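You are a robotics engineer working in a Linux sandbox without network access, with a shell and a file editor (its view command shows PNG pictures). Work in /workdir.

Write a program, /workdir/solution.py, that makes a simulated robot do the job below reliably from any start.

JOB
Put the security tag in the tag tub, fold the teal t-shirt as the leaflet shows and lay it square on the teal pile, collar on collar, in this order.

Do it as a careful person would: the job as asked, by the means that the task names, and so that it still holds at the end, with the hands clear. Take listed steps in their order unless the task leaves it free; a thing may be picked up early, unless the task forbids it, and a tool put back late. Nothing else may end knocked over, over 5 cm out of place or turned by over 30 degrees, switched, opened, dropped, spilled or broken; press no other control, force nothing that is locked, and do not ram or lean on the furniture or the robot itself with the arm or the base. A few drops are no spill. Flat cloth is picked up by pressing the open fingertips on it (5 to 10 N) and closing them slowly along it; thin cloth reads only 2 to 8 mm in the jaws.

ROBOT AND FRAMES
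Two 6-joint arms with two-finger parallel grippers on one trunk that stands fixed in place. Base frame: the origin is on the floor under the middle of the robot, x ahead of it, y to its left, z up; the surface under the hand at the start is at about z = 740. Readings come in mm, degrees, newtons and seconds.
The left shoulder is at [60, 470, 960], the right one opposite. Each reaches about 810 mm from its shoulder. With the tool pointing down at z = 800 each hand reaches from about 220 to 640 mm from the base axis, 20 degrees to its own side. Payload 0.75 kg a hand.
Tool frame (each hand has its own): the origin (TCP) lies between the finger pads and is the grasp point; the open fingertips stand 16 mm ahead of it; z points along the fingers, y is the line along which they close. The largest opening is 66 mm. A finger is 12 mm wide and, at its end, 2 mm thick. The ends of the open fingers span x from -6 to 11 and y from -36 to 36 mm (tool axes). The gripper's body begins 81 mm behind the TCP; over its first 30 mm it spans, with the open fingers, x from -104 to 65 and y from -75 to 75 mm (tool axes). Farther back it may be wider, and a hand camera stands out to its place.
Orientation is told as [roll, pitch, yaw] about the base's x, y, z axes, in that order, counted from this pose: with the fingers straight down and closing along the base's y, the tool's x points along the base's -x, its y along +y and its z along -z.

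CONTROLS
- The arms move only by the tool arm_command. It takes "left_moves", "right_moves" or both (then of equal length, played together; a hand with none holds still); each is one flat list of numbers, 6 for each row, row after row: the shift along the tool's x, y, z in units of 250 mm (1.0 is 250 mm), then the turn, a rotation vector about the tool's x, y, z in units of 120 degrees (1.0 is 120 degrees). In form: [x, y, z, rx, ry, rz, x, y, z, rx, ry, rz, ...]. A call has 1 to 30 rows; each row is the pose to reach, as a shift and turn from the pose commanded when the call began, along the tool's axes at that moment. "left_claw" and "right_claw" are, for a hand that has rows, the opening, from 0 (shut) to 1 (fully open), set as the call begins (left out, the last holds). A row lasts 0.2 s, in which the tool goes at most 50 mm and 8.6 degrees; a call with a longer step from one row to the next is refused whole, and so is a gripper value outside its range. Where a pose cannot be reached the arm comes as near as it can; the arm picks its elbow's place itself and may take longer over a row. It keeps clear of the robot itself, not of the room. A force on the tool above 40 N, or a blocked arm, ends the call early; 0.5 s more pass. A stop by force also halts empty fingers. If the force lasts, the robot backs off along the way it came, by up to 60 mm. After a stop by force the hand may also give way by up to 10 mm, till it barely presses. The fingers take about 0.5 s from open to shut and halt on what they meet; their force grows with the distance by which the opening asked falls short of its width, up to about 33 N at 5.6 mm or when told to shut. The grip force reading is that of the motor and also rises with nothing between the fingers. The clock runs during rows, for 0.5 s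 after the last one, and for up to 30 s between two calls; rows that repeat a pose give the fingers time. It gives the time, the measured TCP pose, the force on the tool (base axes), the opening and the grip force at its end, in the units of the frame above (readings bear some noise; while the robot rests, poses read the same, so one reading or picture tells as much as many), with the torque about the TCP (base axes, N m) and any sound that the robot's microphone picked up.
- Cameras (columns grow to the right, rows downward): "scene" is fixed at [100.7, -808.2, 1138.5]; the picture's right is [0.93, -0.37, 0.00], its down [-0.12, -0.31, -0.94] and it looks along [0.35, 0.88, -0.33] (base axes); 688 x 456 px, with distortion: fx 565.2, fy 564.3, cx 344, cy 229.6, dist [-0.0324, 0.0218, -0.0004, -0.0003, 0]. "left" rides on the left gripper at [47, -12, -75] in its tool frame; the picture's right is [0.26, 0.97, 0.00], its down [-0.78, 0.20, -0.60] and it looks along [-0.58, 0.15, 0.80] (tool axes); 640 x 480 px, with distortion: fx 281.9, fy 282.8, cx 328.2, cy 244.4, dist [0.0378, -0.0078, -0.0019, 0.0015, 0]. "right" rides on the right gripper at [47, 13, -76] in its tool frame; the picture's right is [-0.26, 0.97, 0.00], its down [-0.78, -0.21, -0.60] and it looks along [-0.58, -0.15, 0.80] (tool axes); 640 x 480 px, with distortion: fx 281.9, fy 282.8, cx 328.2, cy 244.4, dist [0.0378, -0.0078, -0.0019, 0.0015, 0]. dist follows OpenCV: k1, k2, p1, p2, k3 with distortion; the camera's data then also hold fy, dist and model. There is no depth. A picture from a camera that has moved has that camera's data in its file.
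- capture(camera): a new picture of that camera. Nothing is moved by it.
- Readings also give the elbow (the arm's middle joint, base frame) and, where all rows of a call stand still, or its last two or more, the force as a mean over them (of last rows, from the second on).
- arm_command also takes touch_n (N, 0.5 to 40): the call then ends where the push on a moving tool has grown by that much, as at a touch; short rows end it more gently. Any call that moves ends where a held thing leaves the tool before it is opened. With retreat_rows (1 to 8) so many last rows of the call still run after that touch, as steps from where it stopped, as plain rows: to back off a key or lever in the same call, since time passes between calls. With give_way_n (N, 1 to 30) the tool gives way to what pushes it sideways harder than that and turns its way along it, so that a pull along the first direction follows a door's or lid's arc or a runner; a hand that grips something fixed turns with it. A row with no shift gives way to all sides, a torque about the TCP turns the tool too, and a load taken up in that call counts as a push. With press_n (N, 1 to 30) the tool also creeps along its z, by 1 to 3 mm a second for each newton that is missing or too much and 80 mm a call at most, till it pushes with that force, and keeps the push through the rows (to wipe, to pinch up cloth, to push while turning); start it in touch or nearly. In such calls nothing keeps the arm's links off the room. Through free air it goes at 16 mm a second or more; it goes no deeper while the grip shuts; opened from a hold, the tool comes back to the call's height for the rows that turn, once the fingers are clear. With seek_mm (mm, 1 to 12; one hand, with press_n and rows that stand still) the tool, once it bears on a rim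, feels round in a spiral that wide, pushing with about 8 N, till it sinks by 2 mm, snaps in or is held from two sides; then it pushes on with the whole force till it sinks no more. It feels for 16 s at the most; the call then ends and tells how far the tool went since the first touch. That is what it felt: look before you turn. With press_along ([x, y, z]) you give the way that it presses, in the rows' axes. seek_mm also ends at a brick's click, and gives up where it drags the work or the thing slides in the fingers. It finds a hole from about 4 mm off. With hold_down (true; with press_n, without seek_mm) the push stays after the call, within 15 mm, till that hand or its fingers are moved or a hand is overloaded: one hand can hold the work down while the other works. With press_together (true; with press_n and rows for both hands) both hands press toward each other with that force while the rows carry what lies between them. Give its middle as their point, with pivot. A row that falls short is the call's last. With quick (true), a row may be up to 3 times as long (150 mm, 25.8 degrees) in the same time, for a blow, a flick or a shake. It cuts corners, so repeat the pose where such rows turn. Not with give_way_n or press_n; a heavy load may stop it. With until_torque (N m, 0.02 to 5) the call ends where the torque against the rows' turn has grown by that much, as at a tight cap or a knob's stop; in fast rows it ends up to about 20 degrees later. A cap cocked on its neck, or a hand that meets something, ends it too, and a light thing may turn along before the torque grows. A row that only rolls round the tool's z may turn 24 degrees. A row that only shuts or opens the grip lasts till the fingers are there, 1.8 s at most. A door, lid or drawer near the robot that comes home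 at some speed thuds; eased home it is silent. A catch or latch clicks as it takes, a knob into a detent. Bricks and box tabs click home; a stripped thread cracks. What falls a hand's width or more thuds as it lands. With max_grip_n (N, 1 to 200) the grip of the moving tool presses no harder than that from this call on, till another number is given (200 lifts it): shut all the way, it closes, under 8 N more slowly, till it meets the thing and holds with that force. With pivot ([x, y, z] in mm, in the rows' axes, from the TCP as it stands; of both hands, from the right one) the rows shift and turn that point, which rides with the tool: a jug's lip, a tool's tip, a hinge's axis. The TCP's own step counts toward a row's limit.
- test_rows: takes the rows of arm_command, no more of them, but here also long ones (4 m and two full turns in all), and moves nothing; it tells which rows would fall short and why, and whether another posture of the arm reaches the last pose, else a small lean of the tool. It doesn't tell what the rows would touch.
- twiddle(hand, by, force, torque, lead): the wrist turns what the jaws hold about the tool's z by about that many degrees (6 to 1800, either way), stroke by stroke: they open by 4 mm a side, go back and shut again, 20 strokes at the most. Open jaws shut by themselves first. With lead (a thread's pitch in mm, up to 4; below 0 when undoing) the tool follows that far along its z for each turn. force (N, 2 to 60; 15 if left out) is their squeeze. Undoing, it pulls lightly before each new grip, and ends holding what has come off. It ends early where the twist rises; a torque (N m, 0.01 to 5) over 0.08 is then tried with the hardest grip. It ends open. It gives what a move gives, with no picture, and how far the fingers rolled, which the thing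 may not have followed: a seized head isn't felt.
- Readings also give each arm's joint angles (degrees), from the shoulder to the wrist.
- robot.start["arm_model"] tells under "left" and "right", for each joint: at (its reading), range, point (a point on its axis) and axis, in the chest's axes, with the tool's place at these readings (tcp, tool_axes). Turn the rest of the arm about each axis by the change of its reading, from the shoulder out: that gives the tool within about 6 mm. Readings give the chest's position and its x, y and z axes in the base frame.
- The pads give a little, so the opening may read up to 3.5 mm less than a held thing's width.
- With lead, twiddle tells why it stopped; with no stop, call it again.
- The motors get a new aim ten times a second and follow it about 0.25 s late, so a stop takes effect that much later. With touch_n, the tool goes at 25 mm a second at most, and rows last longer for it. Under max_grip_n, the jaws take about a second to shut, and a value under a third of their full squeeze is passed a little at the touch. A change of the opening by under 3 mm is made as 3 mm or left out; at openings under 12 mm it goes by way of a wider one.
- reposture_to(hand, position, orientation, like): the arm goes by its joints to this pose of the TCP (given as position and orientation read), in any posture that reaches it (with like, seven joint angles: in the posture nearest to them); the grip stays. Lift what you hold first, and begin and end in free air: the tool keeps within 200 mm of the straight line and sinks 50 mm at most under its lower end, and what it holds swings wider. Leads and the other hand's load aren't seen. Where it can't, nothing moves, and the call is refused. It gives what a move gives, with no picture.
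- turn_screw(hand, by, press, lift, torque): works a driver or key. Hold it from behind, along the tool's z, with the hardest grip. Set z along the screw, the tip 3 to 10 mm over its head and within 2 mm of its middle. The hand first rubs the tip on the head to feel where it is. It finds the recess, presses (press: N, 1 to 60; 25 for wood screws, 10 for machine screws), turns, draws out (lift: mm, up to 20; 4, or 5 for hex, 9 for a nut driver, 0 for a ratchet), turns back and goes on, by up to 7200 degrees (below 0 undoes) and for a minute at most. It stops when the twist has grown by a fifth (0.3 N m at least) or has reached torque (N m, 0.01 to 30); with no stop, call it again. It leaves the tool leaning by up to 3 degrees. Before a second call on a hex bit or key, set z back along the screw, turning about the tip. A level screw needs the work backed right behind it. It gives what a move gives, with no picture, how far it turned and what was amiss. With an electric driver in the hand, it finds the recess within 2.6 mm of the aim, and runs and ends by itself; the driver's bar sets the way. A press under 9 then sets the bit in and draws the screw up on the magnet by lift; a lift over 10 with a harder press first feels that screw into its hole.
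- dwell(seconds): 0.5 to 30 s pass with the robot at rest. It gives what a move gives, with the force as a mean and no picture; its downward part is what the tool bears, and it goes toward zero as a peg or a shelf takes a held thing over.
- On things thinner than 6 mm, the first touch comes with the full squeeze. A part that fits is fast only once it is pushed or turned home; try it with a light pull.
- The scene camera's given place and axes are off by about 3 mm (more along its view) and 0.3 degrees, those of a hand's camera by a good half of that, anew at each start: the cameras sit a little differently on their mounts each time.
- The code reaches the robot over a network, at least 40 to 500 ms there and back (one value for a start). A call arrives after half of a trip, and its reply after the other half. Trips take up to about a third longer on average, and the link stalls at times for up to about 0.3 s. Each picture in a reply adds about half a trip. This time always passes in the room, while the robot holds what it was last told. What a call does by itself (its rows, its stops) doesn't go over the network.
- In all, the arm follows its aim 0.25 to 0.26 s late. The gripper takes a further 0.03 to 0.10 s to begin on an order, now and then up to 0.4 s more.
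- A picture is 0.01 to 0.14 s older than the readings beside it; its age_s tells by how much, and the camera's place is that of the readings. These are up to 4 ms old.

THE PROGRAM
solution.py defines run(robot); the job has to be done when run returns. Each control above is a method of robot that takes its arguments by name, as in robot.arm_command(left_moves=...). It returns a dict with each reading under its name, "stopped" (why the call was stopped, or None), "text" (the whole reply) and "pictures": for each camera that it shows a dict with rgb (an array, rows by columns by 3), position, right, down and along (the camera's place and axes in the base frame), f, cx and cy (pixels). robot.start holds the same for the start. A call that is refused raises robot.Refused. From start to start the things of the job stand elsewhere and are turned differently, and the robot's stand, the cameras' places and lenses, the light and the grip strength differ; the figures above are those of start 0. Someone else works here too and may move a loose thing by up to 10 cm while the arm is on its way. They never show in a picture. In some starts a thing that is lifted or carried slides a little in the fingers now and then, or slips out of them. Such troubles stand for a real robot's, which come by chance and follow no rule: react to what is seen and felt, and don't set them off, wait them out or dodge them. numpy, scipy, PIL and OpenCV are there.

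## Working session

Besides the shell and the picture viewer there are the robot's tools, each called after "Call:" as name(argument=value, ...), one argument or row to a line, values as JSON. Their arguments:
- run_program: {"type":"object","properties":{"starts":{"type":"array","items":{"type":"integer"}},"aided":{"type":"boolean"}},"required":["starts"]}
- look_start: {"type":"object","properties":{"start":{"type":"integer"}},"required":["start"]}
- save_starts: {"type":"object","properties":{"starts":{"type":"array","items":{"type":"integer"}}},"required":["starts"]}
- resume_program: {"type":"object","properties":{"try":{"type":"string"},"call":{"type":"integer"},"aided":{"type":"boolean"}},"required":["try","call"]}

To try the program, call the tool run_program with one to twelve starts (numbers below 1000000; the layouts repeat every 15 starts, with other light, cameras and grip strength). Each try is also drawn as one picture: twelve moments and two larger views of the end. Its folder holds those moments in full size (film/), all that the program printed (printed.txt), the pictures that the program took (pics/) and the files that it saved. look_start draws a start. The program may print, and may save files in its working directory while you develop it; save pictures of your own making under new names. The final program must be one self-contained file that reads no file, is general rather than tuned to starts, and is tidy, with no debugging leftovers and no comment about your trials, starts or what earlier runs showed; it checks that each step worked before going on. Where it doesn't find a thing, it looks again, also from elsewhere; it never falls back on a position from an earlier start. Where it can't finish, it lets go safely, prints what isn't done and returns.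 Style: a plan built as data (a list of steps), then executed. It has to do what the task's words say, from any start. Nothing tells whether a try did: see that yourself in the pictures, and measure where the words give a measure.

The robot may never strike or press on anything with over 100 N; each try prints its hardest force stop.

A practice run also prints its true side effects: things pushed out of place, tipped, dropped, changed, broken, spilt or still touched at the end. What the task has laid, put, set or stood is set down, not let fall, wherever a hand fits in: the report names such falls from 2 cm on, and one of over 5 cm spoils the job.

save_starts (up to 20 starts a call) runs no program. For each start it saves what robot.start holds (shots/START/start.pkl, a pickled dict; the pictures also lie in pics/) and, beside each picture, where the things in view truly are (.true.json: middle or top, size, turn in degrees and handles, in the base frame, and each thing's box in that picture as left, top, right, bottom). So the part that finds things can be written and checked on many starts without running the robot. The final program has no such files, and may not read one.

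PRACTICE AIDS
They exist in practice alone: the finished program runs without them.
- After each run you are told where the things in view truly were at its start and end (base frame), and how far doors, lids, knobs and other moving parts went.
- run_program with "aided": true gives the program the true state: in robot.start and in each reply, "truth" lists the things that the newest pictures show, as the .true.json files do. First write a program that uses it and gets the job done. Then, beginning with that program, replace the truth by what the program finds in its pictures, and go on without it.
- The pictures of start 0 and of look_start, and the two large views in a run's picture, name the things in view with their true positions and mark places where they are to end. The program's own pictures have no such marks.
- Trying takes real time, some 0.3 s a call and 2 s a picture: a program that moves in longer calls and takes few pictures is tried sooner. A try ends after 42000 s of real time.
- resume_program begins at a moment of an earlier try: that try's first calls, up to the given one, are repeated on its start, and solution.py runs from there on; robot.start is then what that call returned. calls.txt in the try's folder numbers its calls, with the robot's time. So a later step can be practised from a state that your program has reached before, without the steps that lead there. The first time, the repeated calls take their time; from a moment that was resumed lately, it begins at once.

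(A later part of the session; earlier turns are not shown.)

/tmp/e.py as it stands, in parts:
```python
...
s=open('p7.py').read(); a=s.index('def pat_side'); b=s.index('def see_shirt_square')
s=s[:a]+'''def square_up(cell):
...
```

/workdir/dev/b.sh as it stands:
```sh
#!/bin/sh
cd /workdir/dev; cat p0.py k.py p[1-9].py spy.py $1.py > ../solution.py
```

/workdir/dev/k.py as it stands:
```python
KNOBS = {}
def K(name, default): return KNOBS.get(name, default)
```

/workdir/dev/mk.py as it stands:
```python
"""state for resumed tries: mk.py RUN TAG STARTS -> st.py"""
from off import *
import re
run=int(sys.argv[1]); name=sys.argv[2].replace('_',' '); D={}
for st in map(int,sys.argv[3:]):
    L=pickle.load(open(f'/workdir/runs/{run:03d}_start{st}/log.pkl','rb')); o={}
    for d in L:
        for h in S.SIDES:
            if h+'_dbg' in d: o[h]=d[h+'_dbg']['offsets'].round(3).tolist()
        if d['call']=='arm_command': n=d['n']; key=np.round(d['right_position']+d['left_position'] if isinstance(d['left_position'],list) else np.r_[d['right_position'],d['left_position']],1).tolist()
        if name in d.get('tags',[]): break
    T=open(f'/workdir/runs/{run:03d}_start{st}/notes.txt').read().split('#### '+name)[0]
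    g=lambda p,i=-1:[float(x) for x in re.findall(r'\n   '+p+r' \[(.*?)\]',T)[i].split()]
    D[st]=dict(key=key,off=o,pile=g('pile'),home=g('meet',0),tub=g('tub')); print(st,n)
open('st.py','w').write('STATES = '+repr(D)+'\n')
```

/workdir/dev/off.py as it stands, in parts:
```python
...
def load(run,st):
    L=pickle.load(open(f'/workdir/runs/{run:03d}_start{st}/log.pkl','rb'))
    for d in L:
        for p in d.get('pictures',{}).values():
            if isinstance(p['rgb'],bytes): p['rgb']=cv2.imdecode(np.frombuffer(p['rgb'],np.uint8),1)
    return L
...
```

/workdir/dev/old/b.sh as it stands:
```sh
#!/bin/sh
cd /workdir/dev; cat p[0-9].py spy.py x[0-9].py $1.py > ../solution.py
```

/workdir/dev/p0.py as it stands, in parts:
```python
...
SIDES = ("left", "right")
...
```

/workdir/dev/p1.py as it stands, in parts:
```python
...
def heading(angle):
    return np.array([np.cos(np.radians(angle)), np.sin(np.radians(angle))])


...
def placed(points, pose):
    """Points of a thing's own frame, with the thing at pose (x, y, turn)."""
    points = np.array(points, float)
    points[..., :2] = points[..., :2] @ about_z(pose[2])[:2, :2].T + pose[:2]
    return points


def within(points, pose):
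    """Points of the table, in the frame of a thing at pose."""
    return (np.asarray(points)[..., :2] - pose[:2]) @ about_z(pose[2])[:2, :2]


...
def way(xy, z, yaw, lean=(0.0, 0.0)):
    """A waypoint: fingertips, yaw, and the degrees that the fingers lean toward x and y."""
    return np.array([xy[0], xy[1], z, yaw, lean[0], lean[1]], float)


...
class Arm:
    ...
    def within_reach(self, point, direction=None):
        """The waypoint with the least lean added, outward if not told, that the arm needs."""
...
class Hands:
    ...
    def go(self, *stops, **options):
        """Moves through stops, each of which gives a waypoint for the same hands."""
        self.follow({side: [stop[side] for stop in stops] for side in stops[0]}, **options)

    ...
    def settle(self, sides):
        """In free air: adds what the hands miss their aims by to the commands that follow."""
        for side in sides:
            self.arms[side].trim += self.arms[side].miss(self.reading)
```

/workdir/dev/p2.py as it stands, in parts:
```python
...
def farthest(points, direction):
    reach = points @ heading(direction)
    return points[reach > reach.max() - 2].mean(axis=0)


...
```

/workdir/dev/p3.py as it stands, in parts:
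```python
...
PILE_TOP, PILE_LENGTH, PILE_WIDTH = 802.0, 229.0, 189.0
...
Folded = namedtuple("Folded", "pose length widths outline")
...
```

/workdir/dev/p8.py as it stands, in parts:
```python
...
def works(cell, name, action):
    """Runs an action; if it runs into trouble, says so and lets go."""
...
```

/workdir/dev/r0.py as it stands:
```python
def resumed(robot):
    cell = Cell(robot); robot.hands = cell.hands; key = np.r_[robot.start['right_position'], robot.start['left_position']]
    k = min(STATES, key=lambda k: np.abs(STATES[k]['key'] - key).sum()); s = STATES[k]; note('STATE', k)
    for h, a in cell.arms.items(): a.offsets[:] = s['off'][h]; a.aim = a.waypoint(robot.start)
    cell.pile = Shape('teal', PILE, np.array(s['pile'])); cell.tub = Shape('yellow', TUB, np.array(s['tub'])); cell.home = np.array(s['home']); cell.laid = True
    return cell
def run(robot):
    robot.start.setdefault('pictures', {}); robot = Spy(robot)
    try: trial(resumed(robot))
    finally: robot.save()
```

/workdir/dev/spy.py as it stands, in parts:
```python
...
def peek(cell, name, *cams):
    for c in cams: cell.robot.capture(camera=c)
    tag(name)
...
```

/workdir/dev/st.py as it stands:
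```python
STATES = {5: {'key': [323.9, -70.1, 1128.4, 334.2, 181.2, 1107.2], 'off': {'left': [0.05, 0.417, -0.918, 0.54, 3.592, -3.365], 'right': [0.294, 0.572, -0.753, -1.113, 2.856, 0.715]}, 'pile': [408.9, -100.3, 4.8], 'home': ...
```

View /workdir/dev/z.png

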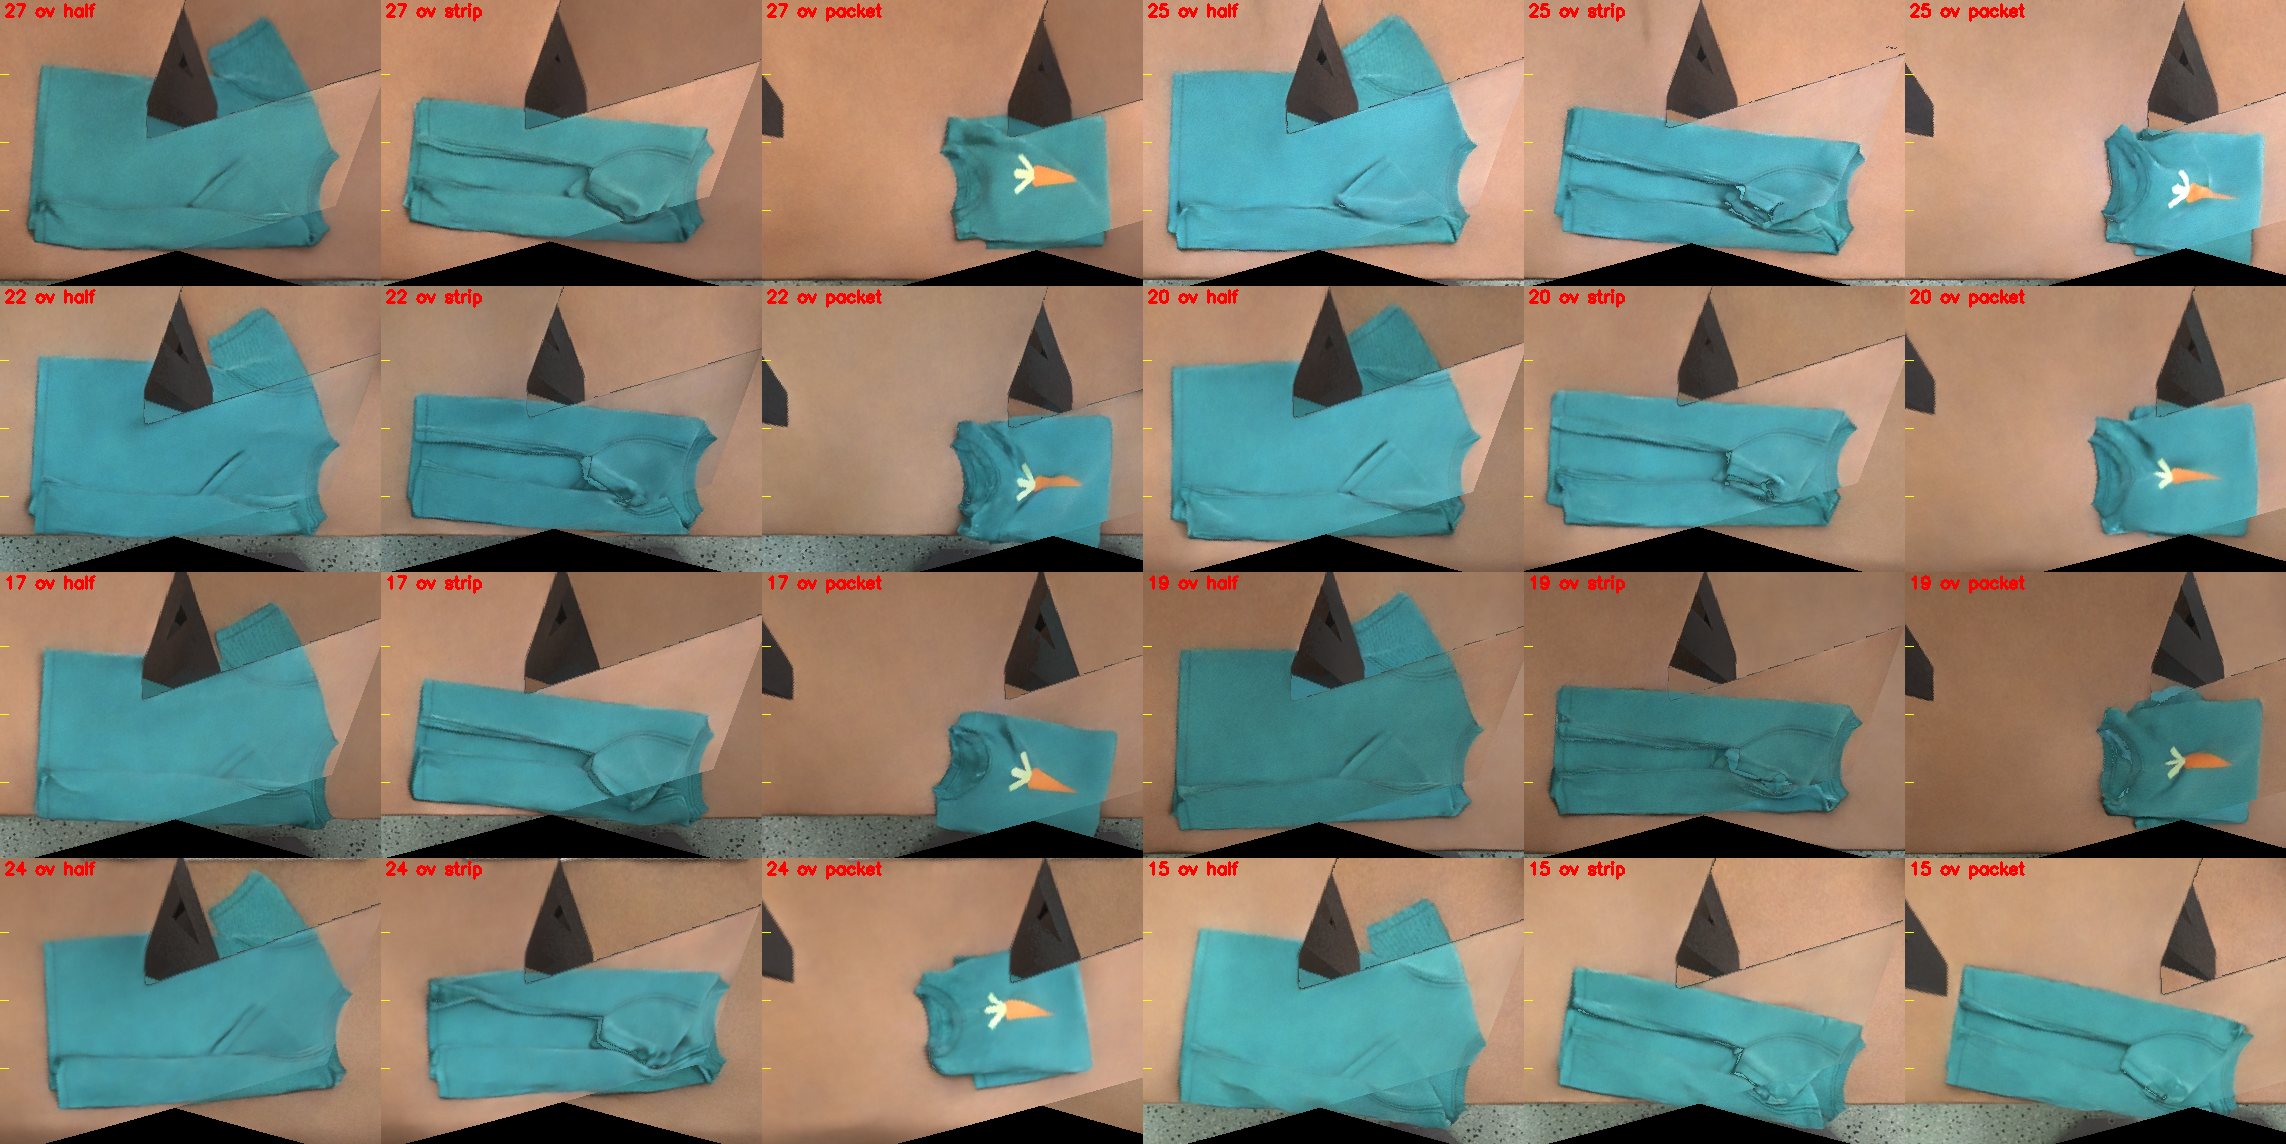

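```bash
cd /workdir/dev; sed -n '/STEP pat/,/STEP slide/p' ../runs/029_start27/notes.txt | head -14 | cut -c1-200; echo; sed -n '/STEP draw the folded shirt aside 0/,/STEP draw the folded shirt aside 1/p' ../runs/029_start17/notes.txt | cut -c1-200 | grep -v capture | head -24; echo; grep -E "lying|shirt \[" ../runs/029_start24/notes.txt ../runs/029_start15/notes.txt ../runs/029_start17/notes.txt; python3 - <<'E'
import pickle
L=pickle.load(open('/workdir/runs/029_start17/log.pkl','rb'))
for d in L:
    if 'out of reach' in d.get('text',''): print(d['n'], d['text'][:700])
E
python3 mk.py 29 ov_laid 27 22 25
```

```text
STEP pat it square 0
129 t=299.0 w=2348 l n=15 at=[478.9  37.1 809.2 -82.5   2.1 -16.3] miss=[ 3.6  1.3 -3.2] F=[-11.6  11.    1.2] g=29.6 gf=0.0 
129 t=299.0 w=2348 r n=15 at=[ 518.3 -222.5  807.4  -81.9   -2.    15.9] miss=[ 0.4 -1.1 -1.4] F=[-11.7  -4.2   2. ] g=30.0 gf=0.0 
130 t=300.8 w=2358 l n=4 at=[490.   10.6 804.8 -81.9   2.4 -15.8] miss=[-3.3 -1.2  1.3] F=[-15.8  14.2   2.2] g=29.6 gf=0.1 
130 t=300.8 w=2358 r n=4 at=[ 516.4 -197.   806.4  -82.8   -2.    16. ] miss=[-1.7  2.4 -0.4] F=[-11.6  -6.5   1.6] g=30.0 gf=0.0 
131 t=302.2 w=2370 l n=2 at=[488.8  -1.1 805.7 -82.3   2.2 -16. ] miss=[-0.7 -0.4  0.2] F=[-15.7  14.1   0.8] g=29.6 gf=0.1 
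131 t=302.2 w=2370 r n=2 at=[ 515.9 -187.6  805.9  -82.6   -2.2   15.9] miss=[-2.7  3.9  0.1] F=[-10.2  -7.8   3.8] g=30.0 gf=0.1 
132 t=304.6 w=2388 l n=7 at=[478.4  63.5 906.  -81.9   2.  -15.4] miss=[ 0.7 -0.1  6. ] F=[ 0.7 -0.5 -5.1] g=29.6 gf=0.1 
132 t=304.6 w=2388 r n=7 at=[ 520.6 -246.3  906.6  -81.7   -2.7   16. ] miss=[ 1.3 -2.   5.4] F=[-1.4  1.2 -5.4] g=30.0 gf=0.1 
133 t=308.0 w=2390 l n=12 at=[ 330.1  191.5 1088.1  -20.2   -0.2    0.3] miss=[-0.2 -1.4  1.9] F=[ 1.4 -0.4 -3.5] g=65.6 gf=0.0 
133 t=308.0 w=2390 r n=12 at=[ 336.4  -79.5 1098.1    7.9   -3.3    3.3] miss=[ 0.9 -0.4  1.8] F=[-5.1 -6.3 -6. ] g=66.0 gf=0.1 
134 capture {'camera': 'right'}
#### ov laid
   overhang 19.365144973528984 768.0

STEP draw the folded shirt aside 0
 99 t=181.2 w=1507 l n=6 at=[ 379.7  227.6 1057.6  -44.8   -0.3   -0.8] miss=[ 0.3  2.2 -7.4] F=[ 1.7 -0.9  4.1] g=65.8 gf=0.2 
 99 t=181.2 w=1507 r n=6 at=[ 287.  -394.7 1098.5    0.1   -0.3    1. ] miss=[2.8 1.  1.3] F=[5.7 2.9 5.4] g=65.9 gf=0.0 
102 t=183.7 w=1513 r n=7 at=[ 397.9 -554.7 1094.9   50.2   -0.8    1.7] miss=[1.8 1.4 4.9] F=[-7.1  2.2 -5.4] g=65.9 gf=0.0 
    SHIRT [[279.0, 46.0, 749.0], [333.0, 44.0, 749.0], [376.0, 9.0, 750.0], [333.0, 0.0, 762.0]] neck [330.0, 97.0, 749.0] top 775.0 open 0.28
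   find teal 24 [ 504. -428.    0.] 0.94
   pile [ 514.  -425.5    1.6] 203 [[517, -422, 1], [522, -413, 3], [515, -421, 2]]
105 t=188.2 w=1520 l n=16 at=[257.3  29.3 904.3  75.1   0.2  -0.7] miss=[-2.2  1.6 -6.3] F=[-4.7 12.4 -1.6] g=65.8 gf=0.0 
105 t=188.2 w=1520 r n=16 at=[ 359.5 -101.6  898.6   74.9   -0.2    0.3] miss=[ 0.4  0.9 -0.7] F=[-6.5 -9.7 -0.3] g=65.9 gf=0.1 
106 t=189.7 w=1525 l n=4 at=[256.3  30.  775.7  75.3   0.2  -0.5] miss=[-1.3  1.  -7.7] F=[ 1.3 -1.9  3.1] g=24.0 gf=0.0 
106 t=189.7 w=1525 r n=4 at=[ 358.7 -101.2  768.9   74.9   -0.2    0.3] miss=[ 1.2  0.5 -0.9] F=[1.5 0.3 3. ] g=24.3 gf=0.0 
107 t=191.2 w=1551 l n=4 at=[256.8  29.6 750.3  75.2   0.2  -0.5] miss=[-1.8  1.3 -9.5] F=[-0.4  0.1 10.3] g=23.8 gf=0.2 
107 t=191.2 w=1551 r n=4 at=[ 359.2 -101.4  746.    75.    -0.1    0.1] miss=[ 0.8  0.6 -5. ] F=[-4.9 -7.  13. ] g=24.3 gf=0.4 
TROUBLE draw the folded shirt aside a move ended early: a pose is out of reach
108 t=193.6 w=1581 l n=9 at=[255.6  29.7 920.5  74.9  -0.3   0.7] miss=[1.  0.2 9.5] F=[ 1.4  0.6 -4.7] g=24.0 gf=0.0 
108 t=193.6 w=1581 r n=9 at=[ 360.4 -101.1  921.3   74.9   -0.    -0.6] miss=[-1.2 -0.4  8.8] F=[ 0.4  0.6 -5.6] g=24.3 gf=0.1 
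109 t=196.4 w=1583 l n=10 at=[ 298.9  167.1 1085.6   -0.6   -0.5    0.5] miss=[1.  3.1 4.4] F=[-0.7 -0.6 -5.3] g=65.9 gf=0.0 
109 t=196.4 w=1583 r n=10 at=[ 331.4 -128.8 1082.    20.2   -0.    -0.6] miss=[-1.4 -1.4  8.1] F=[ 1.4 -0.2 -4.7] g=65.9 gf=0.1 
   packet [317.5 -14.8  87.1] 238.19958760874044 [124.4 157.3] 960.0
TROUBLE draw the folded shirt aside the folded shirt has not come along
112 t=197.8 w=1588 l n=1 at=[ 298.7  165.2 1081.9   -0.9   -1.     1. ] miss=[0.1 2.1 3.7] F=[-6.3  9.  -6.1] g=65.9 gf=0.1 
112 t=197.8 w=1588 r n=1 at=[ 331.9 -127.7 1076.2   20.1    0.1   -0.6] miss=[-0.5 -1.1  5.8] F=[0.9 0.5 3.7] g=65.9 gf=0.0 
STEP draw the folded shirt aside 1

../runs/029_start24/notes.txt:   shirt [502.7  21.1   6.8] 220
../runs/029_start24/notes.txt:   shirt [392.3 -46.8 -47.5] 179
../runs/029_start24/notes.txt:   lying [348.3  -5.6 -90.6] 143 1.478678491657945 7.005849575262175
../runs/029_start24/notes.txt:   lying [345.   -3.7 -91.2] 140 1.6864172298170388 3.182189711110766
../runs/029_start15/notes.txt:   shirt [569.8 129.1   8.3] 164
../runs/029_start15/notes.txt:   shirt [391.7 -43.3 -47.7] 186
../runs/029_start15/notes.txt:   lying [325.4   0.8 -97.3] 135 12.640615171660045 -21.108879834306208
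../runs/029_start15/notes.txt:   lying [328.   -1.1 -96.3] 130 10.321826155598615 -17.815407201917026
../runs/029_start15/notes.txt:   lying [324.   -0.3 -96.2] 130 5.947066625200193 -21.7396822158114
../runs/029_start17/notes.txt:   shirt [569.2  41.8   4.1] 197
../runs/029_start17/notes.txt:   shirt [393.1 -43.6 -46.3] 177
../runs/029_start17/notes.txt:   lying [329.4   1.6 -95.8] 153 9.237491647091929 -15.960792674114316
../runs/029_start17/notes.txt:   lying [329.5   0.7 -95.4] 139 6.982095511605223 -15.48994580426023
../runs/029_start17/notes.txt:   lying [328.8   1.1 -94.7] 135 3.0401296959305455 -15.725975029293807
107 time: 191.2
left_position: [257.7, 32.4, 764.1]
left_orientation: [-1.5, -2.0, 72.4]
left_ft_force: [-0.4, 0.1, 10.3]
left_wrist_torque: [0.07, 0.05, 0.11]
left_grip_width: 23.8
left_finger_force: 0.2
left_joint angles: [66.7, 41.5, 0.0, 85.8, -3.0, 53.3, 140.9]
left_elbow: [155.9, 246.0, 1145.1]
left hand out of reach, approached as far as the arm can: row 4 (row 4: the arm would meet the robot's body; short by 5.0 mm and 0.0 degrees)
right_position: [358.0, -96.8, 764.8]
right_orientation: [1.8, -2.2, 72.5]
right_ft_force: [-4.9, -7.0, 13.0]
right_wrist_torque: [-0.24, 0.31, 0.05]
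right_grip_width: 24.3
right_finger_force: 0.4
right_joint angles: [50.4, 40.0, 0.0, 88.6, 3.2, 50.0, -24.2]
r
27 127
22 135
25 150
```

```bash
cd /workdir/dev; python3 - <<'E'
import pickle
for st in (27,22,25):
    L=pickle.load(open(f'/workdir/runs/029_start{st}/log.pkl','rb'))
    for d in L:
        if 'ov laid' in d.get('tags',[]):
            print(st,[t for t in d['truth'] if 'own_corners' in t]); break
E
cat > r11.py <<'E'
def trial(cell):
    cell.folded = Folded(0, 0, 0, 0)
    works(cell, 'a', see_shirt_on_pile)
    hands, pose = cell.hands, cell.pile.pose
    def stop(ahead, half, up=4):
        return {side: cell.arms[side].within_reach(way(
            placed((ahead, sign * half), pose), PILE_TOP + up, pose[2] - 90, 16 * heading(pose[2] - 90 * sign)))
            for side, sign in zip(SIDES, (1, -1))}
    points = within(cell.folded.outline, pose)
    ahead, out = farthest(np.c_[points[:, 0], np.abs(points[:, 1])], 90)
    ahead = np.clip(ahead, -75, 75)
    hands.go(stop(ahead, out + 40, 110), stop(ahead, out + 40), stop(ahead, out + 15), opening=30)
    peek(cell, 'p0', 'scene', 'right')
    for half in (103, 92):
        hands.settle(SIDES)
        hands.go(stop(ahead, half), step=10)
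    peek(cell, 'p1', 'scene', 'right')
    hands.go(stop(ahead, out + 20, 12), step=25)
    peek(cell, 'p2', 'scene', 'right')
E
cat st.py r0.py r11.py > e15.py; ./b.sh e15
```

```text
27 [{'name': 'teal t-shirt', 'centre': [427.0, -111.0, 813.0], 'corners': [[552.0, -207.0, 805.0], [510.0, 14.0, 817.0], [308.0, -28.0, 812.0], [343.0, -211.0, 815.0]], 'top_z': 836.0, 'own_corners': [[485.0, -75.0, 811.0], [508.0, -154.0, 810.0], [504.0, -118.0, 803.0], [482.0, -126.0, 817.0]], 'lies_open': 0.32, 'neck': [540.0, -81.0, 803.0]}]
22 [{'name': 'teal t-shirt', 'centre': [507.0, -101.0, 815.0], 'corners': [[663.0, -114.0, 807.0], [519.0, 42.0, 805.0], [368.0, -99.0, 817.0], [491.0, -229.0, 825.0]], 'top_z': 838.0, 'own_corners': [[529.0, -42.0, 817.0], [598.0, -75.0, 809.0], [549.0, -43.0, 807.0], [546.0, -101.0, 817.0]], 'lies_open': 0.31, 'neck': [595.0, -26.0, 804.0]}]
25 [{'name': 'teal t-shirt', 'centre': [438.0, -106.0, 815.0], 'corners': [[593.0, -134.0, 808.0], [456.0, 38.0, 810.0], [302.0, -98.0, 806.0], [399.0, -229.0, 815.0]], 'top_z': 838.0, 'own_corners': [[471.0, -49.0, 814.0], [522.0, -91.0, 810.0], [501.0, -71.0, 803.0], [484.0, -109.0, 821.0]], 'lies_open': 0.31, 'neck': [528.0, -29.0, 804.0]}]
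```

Call:
resume_program(
  try="029_start27",
  call=127,
  aided=true,
)

```text
start 27: the program ran to its end; ended at 309 s after 12 calls; force stops 0; side effects: wj pile was pushed out of place; picture: runs/030_start27/film.png
truly, at the start (base frame, mm): security tag middle [410.0, 323.0, 751.0], turned 26.0 degrees; tag tub top [264.0, -344.0, 744.0], turned -95.0 degrees; teal t-shirt middle [431.0, 1.0, 744.0], its own corners (two of the hem, then the upper outer ends) [[221.0, 162.0, 745.0], [522.0, 23.0, 747.0], [551.0, -254.0, 743.0], [469.0, 242.0, 741.0]], the middle of its top edge [596.0, 8.0, 742.0], 75% lying open; tag tub middle [264.0, -344.0, 760.0], turned -95.0 degrees; folded teal t-shirt middle [482.0, -482.0, 792.0], turned -73.0 degrees; folded teal t-shirt middle [486.0, -475.0, 771.0], turned -72.0 degrees; folded teal t-shirt middle [483.0, -481.0, 750.0], turned -75.0 degrees; folding leaflet middle [805.0, -153.0, 873.0], turned -90.0 degrees
truly, at the end (base frame, mm): security tag middle [260.0, -347.0, 755.0], turned 43.0 degrees; tag tub top [264.0, -344.0, 744.0], turned -95.0 degrees; teal t-shirt middle [426.0, -111.0, 813.0], its own corners (two of the hem, then the upper outer ends) [[485.0, -75.0, 811.0], [506.0, -151.0, 810.0], [503.0, -116.0, 803.0], [482.0, -126.0, 818.0]], the middle of its top edge [539.0, -80.0, 803.0], 31% lying open; folded teal t-shirt middle [429.0, -103.0, 792.0], turned -82.0 degrees; folded teal t-shirt middle [433.0, -95.0, 771.0], turned -80.0 degrees; folded teal t-shirt middle [429.0, -99.0, 750.0], turned -83.0 degrees; tag tub middle [264.0, -344.0, 760.0], turned -95.0 degrees; folding leaflet middle [805.0, -153.0, 873.0], turned -90.0 degrees
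```

```bash
cd /workdir/dev; cat s4.py; cat off.py | head -60; ls ../runs/030_start27/pics; python3 - <<'E'
import cv2,glob,numpy as np
fs=sorted(glob.glob('/workdir/runs/030_start27/pics/*.png'))
sc=[cv2.imread(f) for f in fs if 'scene' in f][-3:]; r=[cv2.imread(f) for f in fs if 'right' in f][-3:]
top=np.hstack([cv2.resize(s[220:340,370:530],(640,480),interpolation=cv2.INTER_CUBIC) for s in sc])
cv2.imwrite('z.png',np.vstack([top,np.hstack(r)]))
E
```

```text
from off import *
# run, "tag:cam:x:y:z:r,..." starts ; centre 'p' = pile
run=int(sys.argv[1]); specs=[s.split(':') for s in sys.argv[2].split(',')]; cols=int(sys.argv[3]); ims=[]
for st in map(int,sys.argv[4:]):
    L,arms,V=calibrated(run,st)
    T=[t for d in L for t in d.get('truth',[]) if 'folded' in t['name']]
    for name,cam,*c in specs:
        name=name.replace('_',' '); t=tagged(L,V,name.rstrip('0123456789')); i=int(name[len(name.rstrip('0123456789')):] or 0)
        vs=[v for v in t[i] if v.cam==cam] if len(t)>i else []
        if not vs: ims.append(np.zeros((240,320,3),np.uint8)); continue
        if not c: im=cv2.resize(vs[0].rgb[:,:,::-1] if cam=='scene' else vs[0].rgb[::-1,::-1,::-1],(320,240),interpolation=cv2.INTER_AREA)
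        elif c[0]=='p': im=crop(vs[0],[*T[0]['centre'][:2],float(c[1])],float(c[2]),320,240)
        else: im=crop(vs[0],[float(x) for x in c[:3]],float(c[3]),320,240)
        ims.append(label(im,f'{st} {name}'))
grid(ims,cols)
import sys,pickle,glob,numpy as np,cv2,time,json
sys.path.insert(0,'/workdir'); import solution as S
S.own=S.within; S.note=S.note if 'fake' in sys.argv[0] else (lambda *a:None)
np.set_printoptions(precision=1,suppress=True,linewidth=200)
def load(run,st):
    L=pickle.load(open(f'/workdir/runs/{run:03d}_start{st}/log.pkl','rb'))
    for d in L:
        for p in d.get('pictures',{}).values():
            if isinstance(p['rgb'],bytes): p['rgb']=cv2.imdecode(np.frombuffer(p['rgb'],np.uint8),1)
    return L
def views(L,arms=None,mounts=None):
    arms=arms or {h:S.Arm(h,L[0]) for h in S.SIDES}; mounts=mounts or {c:np.zeros(6) for c in ('left','right','scene')}; V=[]
    for d in L:
        if 'left_position' in d: last=d
        for c,p in d.get('pictures',{}).items():
            v=S.View(p,mounts[c],arms.get(c),last); v.cam=c; v.rgb=p['rgb']; v.n=d.get('n',0); v.pic=p; V.append(v)
    return arms,mounts,V
def truth(st): return json.load(open(f'/workdir/shots/{st%15}/pics/000_scene.true.json'))['things']
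def rigid(A,B):
    a,b=A-A.mean(0),B-B.mean(0); th=np.arctan2((a[:,0]*b[:,1]-a[:,1]*b[:,0]).sum(),(a*b).sum())
    R=np.array([[np.cos(th),-np.sin(th)],[np.sin(th),np.cos(th)]]); return np.r_[B.mean(0)-R@A.mean(0),np.degrees(th)]
def shirt_pose(T):
    t=[t for t in T if 'own_corners' in t][0]
    return rigid(np.array([[26,26],[10,-251],[9,251],[96,1.]]),np.array(t['own_corners'][1:]+[t['neck']])[:,:2])
def draw(v,shapes,cols=('teal',),limit=8):
    im=v.rgb[:,:,::-1].copy(); pos,ax=v.frame()
    def px(P): return cv2.projectPoints(np.asarray(P,float).reshape(-1,3),np.zeros(3),np.zeros(3),v.matrix,v.distortion)[0][:,0]
    for c in cols:
        r,_=v.edges(c)
        if len(r):
            for q in px(np.c_[r,np.ones(len(r))]): cv2.circle(im,tuple(int(x) for x in q),1,(255,0,0),-1)
    for s in shapes:
        seen=(s.points()-pos)@ax; ok=(seen[:,2]>15)&(np.abs(seen[:,:2]).max(1)<1.6*seen[:,2])
        if ok.sum()<3: continue
        q=px(seen[ok]).astype(np.int32)
        cv2.polylines(im,[cv2.convexHull(q) if s.solid else q],True,(0,0,255),1)
    return im if v.cam=='scene' else im[::-1,::-1]
def sheet(ims,cols=4,W=400,f='/workdir/dev/z.png'):
    ims=[cv2.resize(np.ascontiguousarray(i),(W,W*3//4),interpolation=cv2.INTER_AREA) for i in ims]
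    while len(ims)%cols: ims.append(ims[0]*0)
    cv2.imwrite(f,np.vstack([np.hstack(ims[i:i+cols]) for i in range(0,len(ims),cols)]))
def calibrated(run,st):
    L=load(run,st); arms,mounts,V=views(L)
    for d in L[::-1]:
        for h in S.SIDES:
            if h+'_dbg' in d and not arms[h].offsets.any(): arms[h].offsets[:]=d[h+'_dbg']['offsets']
    return L,arms,V
def ortho(v,z=745,x0=150,x1=700,y0=-280,y1=380,s=.75):
    X,Y=np.meshgrid(np.arange(x1,x0,-1/s),np.arange(y1,y0,-1/s),indexing='ij')
    v.masks['rgb']=v.rgb[:,:,::-1].copy(); return v.sample('rgb',np.dstack([X,Y,np.full_like(X,z)])).astype(np.uint8)
def mosaic(vs,z=745,**k):
    ims=np.array([ortho(v,z,**k) for v in vs]); out=ims[0].copy()
    for im in ims[1:]:
        dark=(out.max(2)<75)&(im.max(2)>out.max(2)); out[dark]=im[dark]
    return out
def grid(ims,cols,f='/workdir/dev/z.png'):
    ims=list(ims)
    while len(ims)%cols: ims.append(ims[0]*0)
    cv2.imwrite(f,np.vstack([np.hstack(ims[i:i+cols]) for i in range(0,len(ims),cols)]))
def label(im,t): im=np.ascontiguousarray(im); cv2.putText(im,str(t),(4,16),0,0.55,(0,0,255),2); return im
163_right.json
163_right.png
165_scene.json
165_scene.png
166_right.json
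166_right.png
169_scene.json
169_scene.png
170_right.json
170_right.png
172_scene.json
172_scene.png
173_right.json
173_right.png
```

View /workdir/dev/z.png

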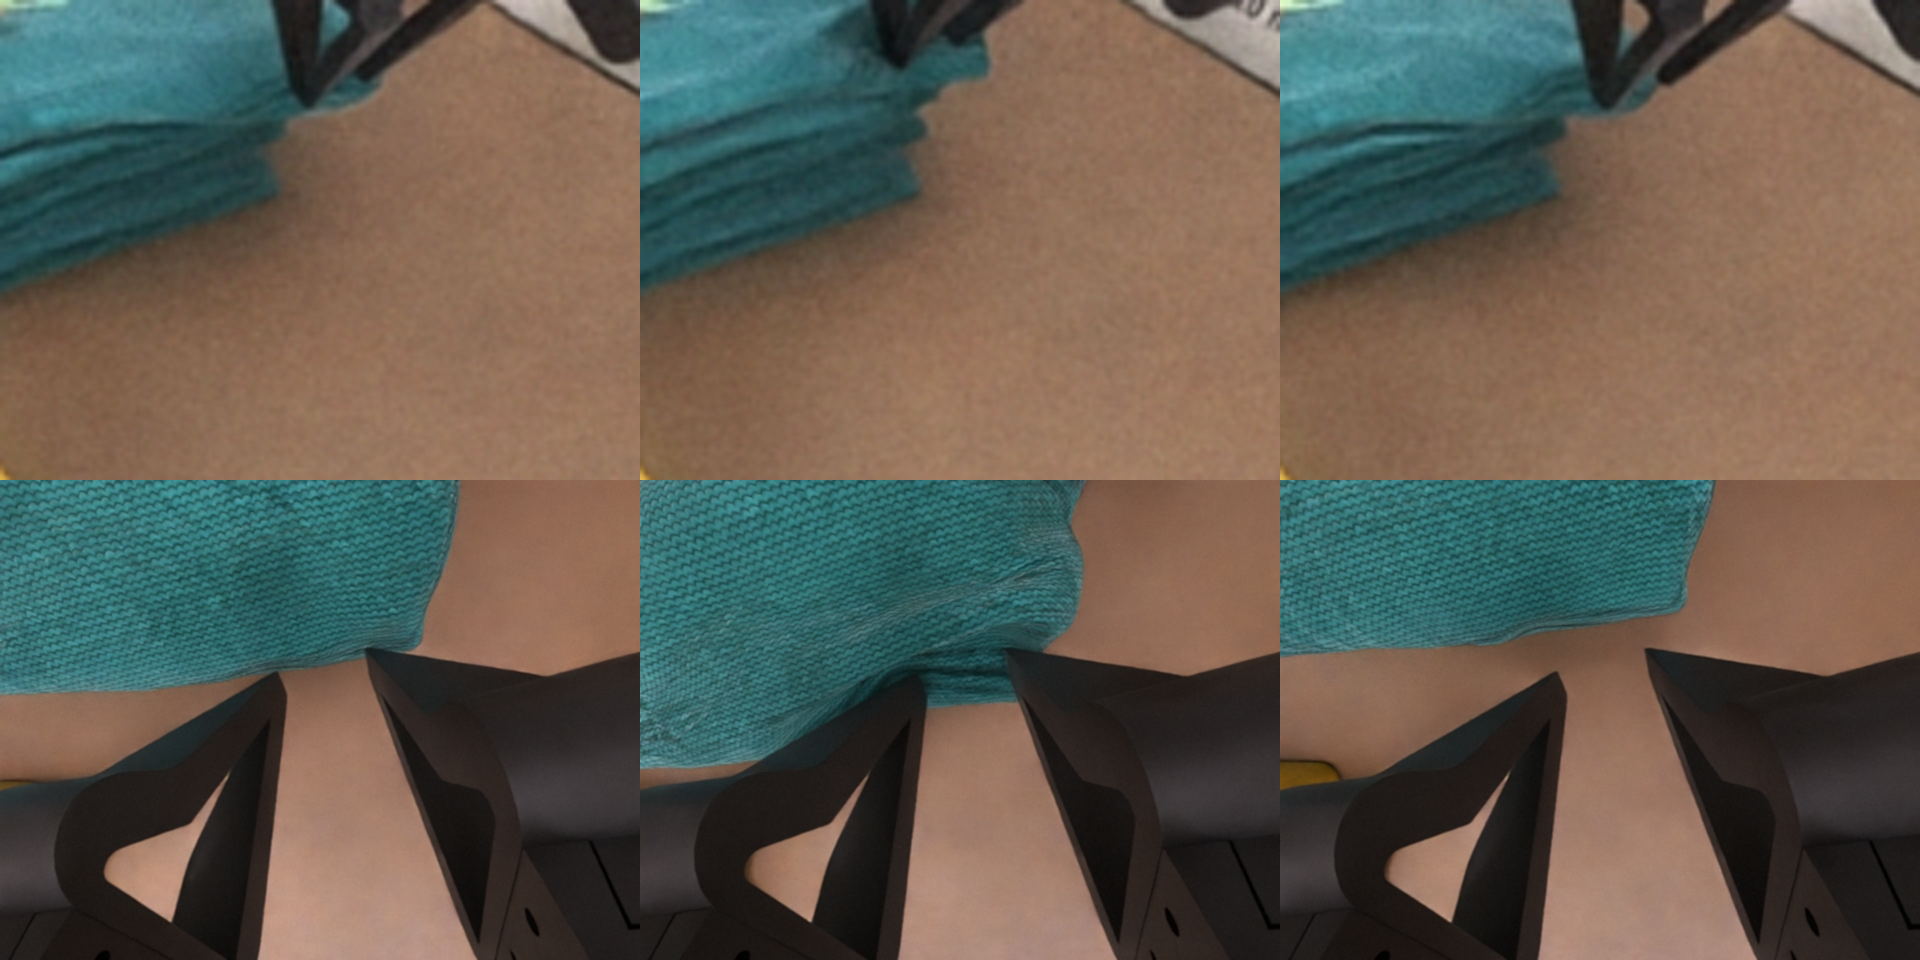

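```bash
cd /workdir; grep -h "^VAR" runs/01*/notes.txt | grep -E "inset|lean0|lean1|fold" | head -30; grep -l -E "inset|lean0" dev/*.py; cat dev/r7.py; cat dev/r6.py; sed -n 1,80p dev/fake.py; grep -n -E "ov met|STEP lay" -A1 runs/029_start27/notes.txt | cut -c1-160
```

```text
VAR 0 {'peek': 1, 'inset': 30}
VAR 1 {'peek': 1, 'inset': 22}
VAR 10 {'peek': 1, 'inset': 42}
VAR 11 {'peek': 1, 'inset': 42}
VAR 12 {'peek': 1, 'inset': 30}
VAR 14 {'peek': 1, 'inset': 22}
VAR 2 {'peek': 1, 'inset': 42}
VAR 3 {'peek': 1, 'inset': 30}
VAR 5 {'peek': 1, 'inset': 22}
VAR 6 {'peek': 1, 'inset': 42}
VAR 7 {'peek': 1, 'inset': 30}
VAR 9 {'peek': 1, 'inset': 22}
dev/e6.py
dev/p2.py
dev/p7.py
from off import *
run,st,n0=map(int,sys.argv[1:4]); L,arms,V=calibrated(run,st); ims=[]
for v in V:
    if v.n<n0: continue
    if v.cam=='scene':
        pos,ax=v.frame(); c=(np.array([480,130,790])-pos)@ax; u=(c[:2]/c[2]*v.matrix[0,0]+v.matrix[:2,2]); q=int(230*v.matrix[0,0]/c[2])
        ims.append(label(cv2.resize(cv2.getRectSubPix(v.rgb[:,:,::-1].copy(),(2*q,int(1.5*q)),tuple(u)),(400,300),interpolation=cv2.INTER_CUBIC),f'{v.n} scene'))
    elif len(sys.argv)<5 or v.cam in sys.argv[4:]: ims.append(label(v.rgb[::-1,::-1,::-1],f'{v.n} {v.cam}'))
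sheet(ims[:16],4)
from off import *
ims=[]
def px(v,P):
    pos,ax=v.frame(); return cv2.projectPoints((np.asarray(P,float).reshape(-1,3)-pos)@ax,np.zeros(3),np.zeros(3),v.matrix,v.distortion)[0][:,0]
for run,st in [(7,12),(7,1),(6,12),(6,10),(7,5),(6,2)]:
    L,arms,V=calibrated(run,st)
    for v in V:
        if v.cam!='scene' or not v.n: continue
        T=[t for t in [d for d in L if d.get('n')==v.n][0]['truth'] if t.get('top_z',0)>1200]
        if T: break
    T=T[0]; im=cv2.resize(v.rgb[:,:,::-1],None,fx=2.2,fy=2.2,interpolation=cv2.INTER_CUBIC); q=px(v,T['own_corners']+[T['neck']])*2.2
    for p in q: cv2.circle(im,tuple(int(a) for a in p),4,(0,0,255),-1)
    c=q.mean(0); im=cv2.getRectSubPix(im,(260,700),(c[0],350)); ims.append(label(im,f'{run} {st}'))
grid(ims,6)
"""kinematic stand-in for dry runs"""
import sys,pickle,numpy as np,importlib.util,os,time
sys.path.insert(0,'/workdir/dev'); import off; S=off.S
from scipy.spatial.transform import Rotation as Rot
class Fake:
    class Refused(Exception): pass
    def __init__(s,st):
        s.n=st; s.start=pickle.load(open(f'/workdir/shots/{st}/start.pkl','rb')); s.start['truth']=off.truth(st); s.pics=s.start['pictures']
        s.st={k:v for k,v in s.start.items() if k not in('pictures',)}; s.st.update(stopped=None,text=''); s.arms={h:S.Arm(h,s.start) for h in S.SIDES}; s.bad=set()
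    def say(s,*a):
        key=a[:2]+(len(S.LOG),)
        if key not in s.bad: s.bad.add(key); print('  call',len(S.LOG),*a)
    def arm_command(s,**kw):
        starts={h:a.command for h,a in s.arms.items()}
        for h,a in s.arms.items():
            if h+'_moves' not in kw: continue
            rows=np.array(kw[h+'_moves']).reshape(-1,6); p0,R0=a.command; lp,lR=p0,R0
            for r in rows:
                p=p0+R0@r[:3]*250; R=R0@S.rotation(r[3:]*120)
                d,t=np.linalg.norm(p-lp),np.linalg.norm(S.rotation_vector(R@lR.T))
                if d>50 or t>8.6: s.say('STEP',h,d,t,p)
                q=a.joints(p,R)
                if q[1]>81 or q[4]>125 or q[4]<12 or abs(q[3])>95 or q[2]<16 or abs(q[5])>172: s.say('JOINT',h,q.round(),p.round())
                for c in [[x,y,z] for x in(-35,35) for y in(-75,75) for z in(-81,-111)]+[[x,y,z] for x in(-110,65) for y in(-26,26) for z in(-75,-150)]:
                    w=p+R@c
                    if w[2]<745 or (w[0]<185 and w[2]<840): s.say('BODY',h,w.round(),p.round())
                lp,lR=p,R
            a.command=(p,R); p,R=a.pose(a.joints(p,R)-S.JOINT_FRICTION*s.H().arms[h].play)
            s.st[h+'_position']=list(p); s.st[h+'_orientation']=list(Rot.from_matrix(R@S.DOWN).as_euler('xyz',degrees=True))
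            if h+'_claw' in kw: s.st[h+'_grip_width']=max(3.5 if s.st['time']>45 else 20,kw[h+'_claw']*66)
        s.gap(kw,starts)
        s.st['time']+=len(rows)*.2+.8
        return dict(s.st)
    def gap(s,kw,starts):
        box=lambda x,y,z: np.array([[a,b,c] for a in np.linspace(*x,5) for b in np.linspace(*y,5) for c in np.linspace(*z,4)])
        B=np.vstack([box((-35,35),(-75,75),(-81,-111)),box((-112,-35),(-26,26),(-90,-160)),box((35,65),(-25,25),(-70,-115)),box((-30,30),(-30,30),(-111,-230))])
        n=max(len(kw.get(h+'_moves',[]))//6 for h in S.SIDES); best=999
        for i in range(n):
            W=[]
            for h in S.SIDES:
                r=np.array(kw[h+'_moves']).reshape(-1,6)[i] if h+'_moves' in kw else np.zeros(6); p0,R0=starts[h]; W.append(p0+R0@r[:3]*250+B@(R0@S.rotation(r[3:]*120)).T)
            D=np.linalg.norm(W[0][:,None]-W[1],axis=2)
            if D.min()<best: best=D.min(); k=np.unravel_index(D.argmin(),D.shape)
        if best<8 and len(S.LOG)>8: s.say('GAP',round(best),[('rail','blob','knob','wrist')[j//100] for j in k],W[0][k[0]].round())
        if n==30: s.say('LONG','')
    def H(s): return S.LOG[0]['spy'].hands
    def capture(s,camera): return dict(text="",pictures={})
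if __name__=='__main__':
    import inspect
    init=S.Spy.__init__
    def i2(s,r): init(s,r); S.LOG[0]['spy']=s
    S.Spy.__init__=i2; S.Spy.save=lambda s:None
    os.makedirs('/tmp/fk',exist_ok=True); os.chdir('/tmp/fk'); run=int(sys.argv[1])
    for st in map(int,sys.argv[2:]):
        L=off.load(run,st); seen={}
        def look(cell,*cams):
            if 'V' not in seen: seen['V']=off.views(L,cell.arms,cell.mounts)[2]
            V=seen['V']; names=[f.function for f in inspect.stack()]; T=lambda n,i=0:[v for v in off.tagged(L,V,n)[i] if v.cam in cams] if off.tagged(L,V,n) else []
            order=lambda vs:sorted(vs,key=lambda v:cams.index(v.cam))
            if 'survey' in names: seen['k']=seen.get('k',1)+2; return V[seen['k']:seen['k']+2]
            if 'take_tag' in names: return [v for v in V[7:] if v.cam==cams[0]][:1]
            if 'see_tag_in_tub' in names: return T('chest up' if run==14 else 'tub')
            if 'look_at_tub' in names or 'draw_in' in names or 'locate_tag' in names: return [v for v in V[3:5] if v.cam in cams]
            if 'see_pile' in names: return T('ov end') if cell.laid else [v for v in V[:7] if v.cam in cams] if 0 else T('ov packet')
            for f,n in (('see_shirt_in_front','ov drag'),('pull_straight','laid'),('see_half_folded','ov half'),('see_strip','ov strip'),('halve','chest up'),('see_packet','ov packet'),('see_packet_aside','ov met'),('see_both','ov met'),('see_shirt_on_pile','ov laid')):
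                if f in names: return order(T(n))
            return []
        S.Cell.look=look
        if run>=14: S.PLAN[6]=S.PLAN[6]._replace(check=None)
        open('notes.txt','w'); S.LOG.clear(); t=time.time(); S.run(Fake(st)); n=open('notes.txt').read().splitlines(); print(st,'cpu',round(time.time()-t,1),[l for l in n if ' t=' in l][-1][:14])
        if os.environ.get('V'): print(*[l for l in n if l.startswith('   ') and l[3:4].isalpha() and any(k in l for k in os.environ['V'].split(','))],sep='\n')
232:#### ov met
233-   packet [433.6 159.1  26.1] 225.9062900685701 [184.4 187.6] 864.0
234:STEP lay the shirt on the pile 0
235-115 t=255.2 w=1771 l n=12 at=[324.2 175.2 902.  -63.6  20.5  -7.9] miss=[ 0.4 -0.2 -0.2] F=[-0.4 -0.1  3.9] g=65.6 gf=0.0 
```

```bash
cd /workdir/dev; cat > s17.py <<'E'
from off import *
# sleeve tips and hem corners in the frame of the shirt during the lay
for a in sys.argv[1:]:
    run,st=map(int,a.split(':')); L=pickle.load(open(f'/workdir/runs/{run:03d}_start{st}/log.pkl','rb')); on=False
    for d in L:
        if 'left_position' in d: last=d
        if 'ov packet' in d.get('tags',[]) or run>29 and len(L)<60: on=True
        T=[t for t in d.get('truth',[]) if 'own_corners' in t]
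        if on and T and d.get('tags'):
            T=T[0]; O=np.array(T['own_corners']); n=np.array(T['neck']); c=np.array(T['centre'])
            u=(n-c)/np.linalg.norm(n-c); v=np.cross([0,0,1],u) if abs(u[2])<.5 else np.subtract(last['left_position'],last['right_position']); v=v-u*(v@u); v/=np.linalg.norm(v)
            print(st,d['n'],d.get('tags'),((O-n)@np.array([u,v,np.cross(u,v)]).T).round().astype(int).tolist(),T['lies_open'])
        if 'ov laid' in d.get('tags',[]): break
E
python3 s17.py 29:27 29:25 29:22 29:19 29:23 29:17
```

```text
27 91 ['ov packet'] [[-45, 36, 2], [-41, -23, 4], [-65, -11, 2], [-97, -39, 11]] 0.29
27 109 ['pushed'] [[-45, 36, 3], [-42, -24, 4], [-64, -11, 3], [-98, -38, 12]] 0.29
27 114 ['ov met'] [[-45, 36, 3], [-42, -24, 4], [-64, -11, 3], [-98, -38, 12]] 0.29
27 117 ['before'] [[-45, 35, 3], [-42, -25, 4], [-65, -11, 3], [-98, -39, 13]] 0.29
27 123 ['over pile'] [[-34, 21, -9], [-35, -44, -20], [-38, -20, -33], [-71, -34, -2]] 0.1
27 128 ['ov laid'] [[-52, 20, 4], [-50, -62, 3], [-44, -27, -4], [-69, -29, 8]] 0.32
25 114 ['ov packet'] [[-51, 38, -1], [-32, -23, 0], [-66, 1, -6], [-85, -36, 1]] 0.27
25 132 ['pushed'] [[-55, 36, 0], [-37, -26, 2], [-70, -1, -5], [-88, -37, 5]] 0.27
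25 137 ['ov met'] [[-55, 36, 0], [-37, -26, 2], [-70, -1, -5], [-88, -37, 5]] 0.27
25 140 ['before'] [[-55, 36, 0], [-36, -26, 2], [-70, -1, -5], [-87, -38, 6]] 0.26
25 146 ['over pile'] [[-42, 19, 0], [-20, -36, -25], [-37, -14, -34], [-85, -38, 0]] 0.1
25 151 ['ov laid'] [[-57, 22, 5], [-45, -43, 2], [-48, -14, -5], [-87, -32, 9]] 0.31
22 99 ['ov packet'] [[-46, 20, -1], [-32, -31, 4], [-84, 45, -1], [-104, -26, 7]] 0.26
22 117 ['pushed'] [[-48, 20, 0], [-32, -31, 4], [-87, 44, -2], [-103, -29, 12]] 0.27
22 122 ['ov met'] [[-48, 20, 0], [-32, -31, 4], [-87, 44, -2], [-103, -29, 12]] 0.27
22 125 ['before'] [[-48, 20, 0], [-33, -31, 5], [-87, 44, -1], [-103, -29, 13]] 0.27
22 131 ['over pile'] [[-50, 26, -20], [-11, -31, -18], [-45, 26, -19], [-89, -23, -1]] 0.1
22 136 ['ov laid'] [[-62, 31, 7], [-30, -39, 2], [-46, 17, -1], [-87, -25, 5]] 0.31
19 91 ['ov packet'] [[-46, 34, 1], [-47, -32, 2], [-136, -104, -10], [-99, 38, 2]] 0.28
19 109 ['pushed'] [[-46, 33, 2], [-47, -33, 4], [-137, -102, -10], [-100, 37, 1]] 0.28
19 114 ['ov met'] [[-46, 33, 2], [-47, -33, 4], [-137, -102, -10], [-100, 37, 1]] 0.28
19 117 ['before'] [[-46, 33, 2], [-47, -33, 4], [-137, -102, -10], [-100, 37, 1]] 0.28
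19 123 ['over pile'] [[-42, 28, -24], [-28, -29, -28], [-63, -88, 1], [-98, 33, -12]] 0.1
19 128 ['ov laid'] [[-50, 23, 4], [-43, -30, 7], [-72, -95, 8], [-84, 32, 5]] 0.28
23 98 ['ov packet'] [[-41, 18, 2], [-38, -39, 5], [-99, -54, -3], [-68, 32, -1]] 0.26
23 116 ['pushed'] [[-42, 17, 4], [-40, -39, 5], [-99, -55, -2], [-71, 34, 0]] 0.27
23 121 ['ov met'] [[-42, 17, 4], [-40, -39, 5], [-99, -55, -2], [-71, 34, 0]] 0.27
23 124 ['before'] [[-42, 17, 4], [-40, -39, 5], [-99, -55, -2], [-71, 34, 0]] 0.27
23 130 ['over pile'] [[-32, 25, -22], [-16, -40, -15], [-76, -55, -11], [-70, 37, -20]] 0.1
23 135 ['ov laid'] [[-46, 31, 10], [-40, -42, 7], [-83, -50, -2], [-65, 34, 0]] 0.28
17 98 ['ov packet'] [[-62, 37, -1], [-51, -16, 0], [-74, -66, 0], [-93, -27, 12]] 0.28
17 116 ['ov packet'] [[-61, 38, 0], [-51, -16, 0], [-74, -66, 1], [-93, -28, 13]] 0.28
17 134 ['pushed'] [[-64, 36, -1], [-50, -18, 1], [-73, -67, -1], [-93, -28, 11]] 0.28
17 139 ['ov met'] [[-64, 36, -1], [-50, -18, 1], [-73, -67, -1], [-93, -28, 11]] 0.28
17 142 ['before'] [[-64, 36, 0], [-50, -18, 1], [-73, -67, 0], [-93, -28, 12]] 0.28
17 148 ['over pile'] [[-58, 47, -26], [-38, -13, -23], [-57, -54, -9], [-47, -6, 2]] 0.09
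17 153 ['ov laid'] [[-62, 47, 2], [-51, -28, 2], [-66, -65, 3], [-37, -3, 5]] 0.31
```

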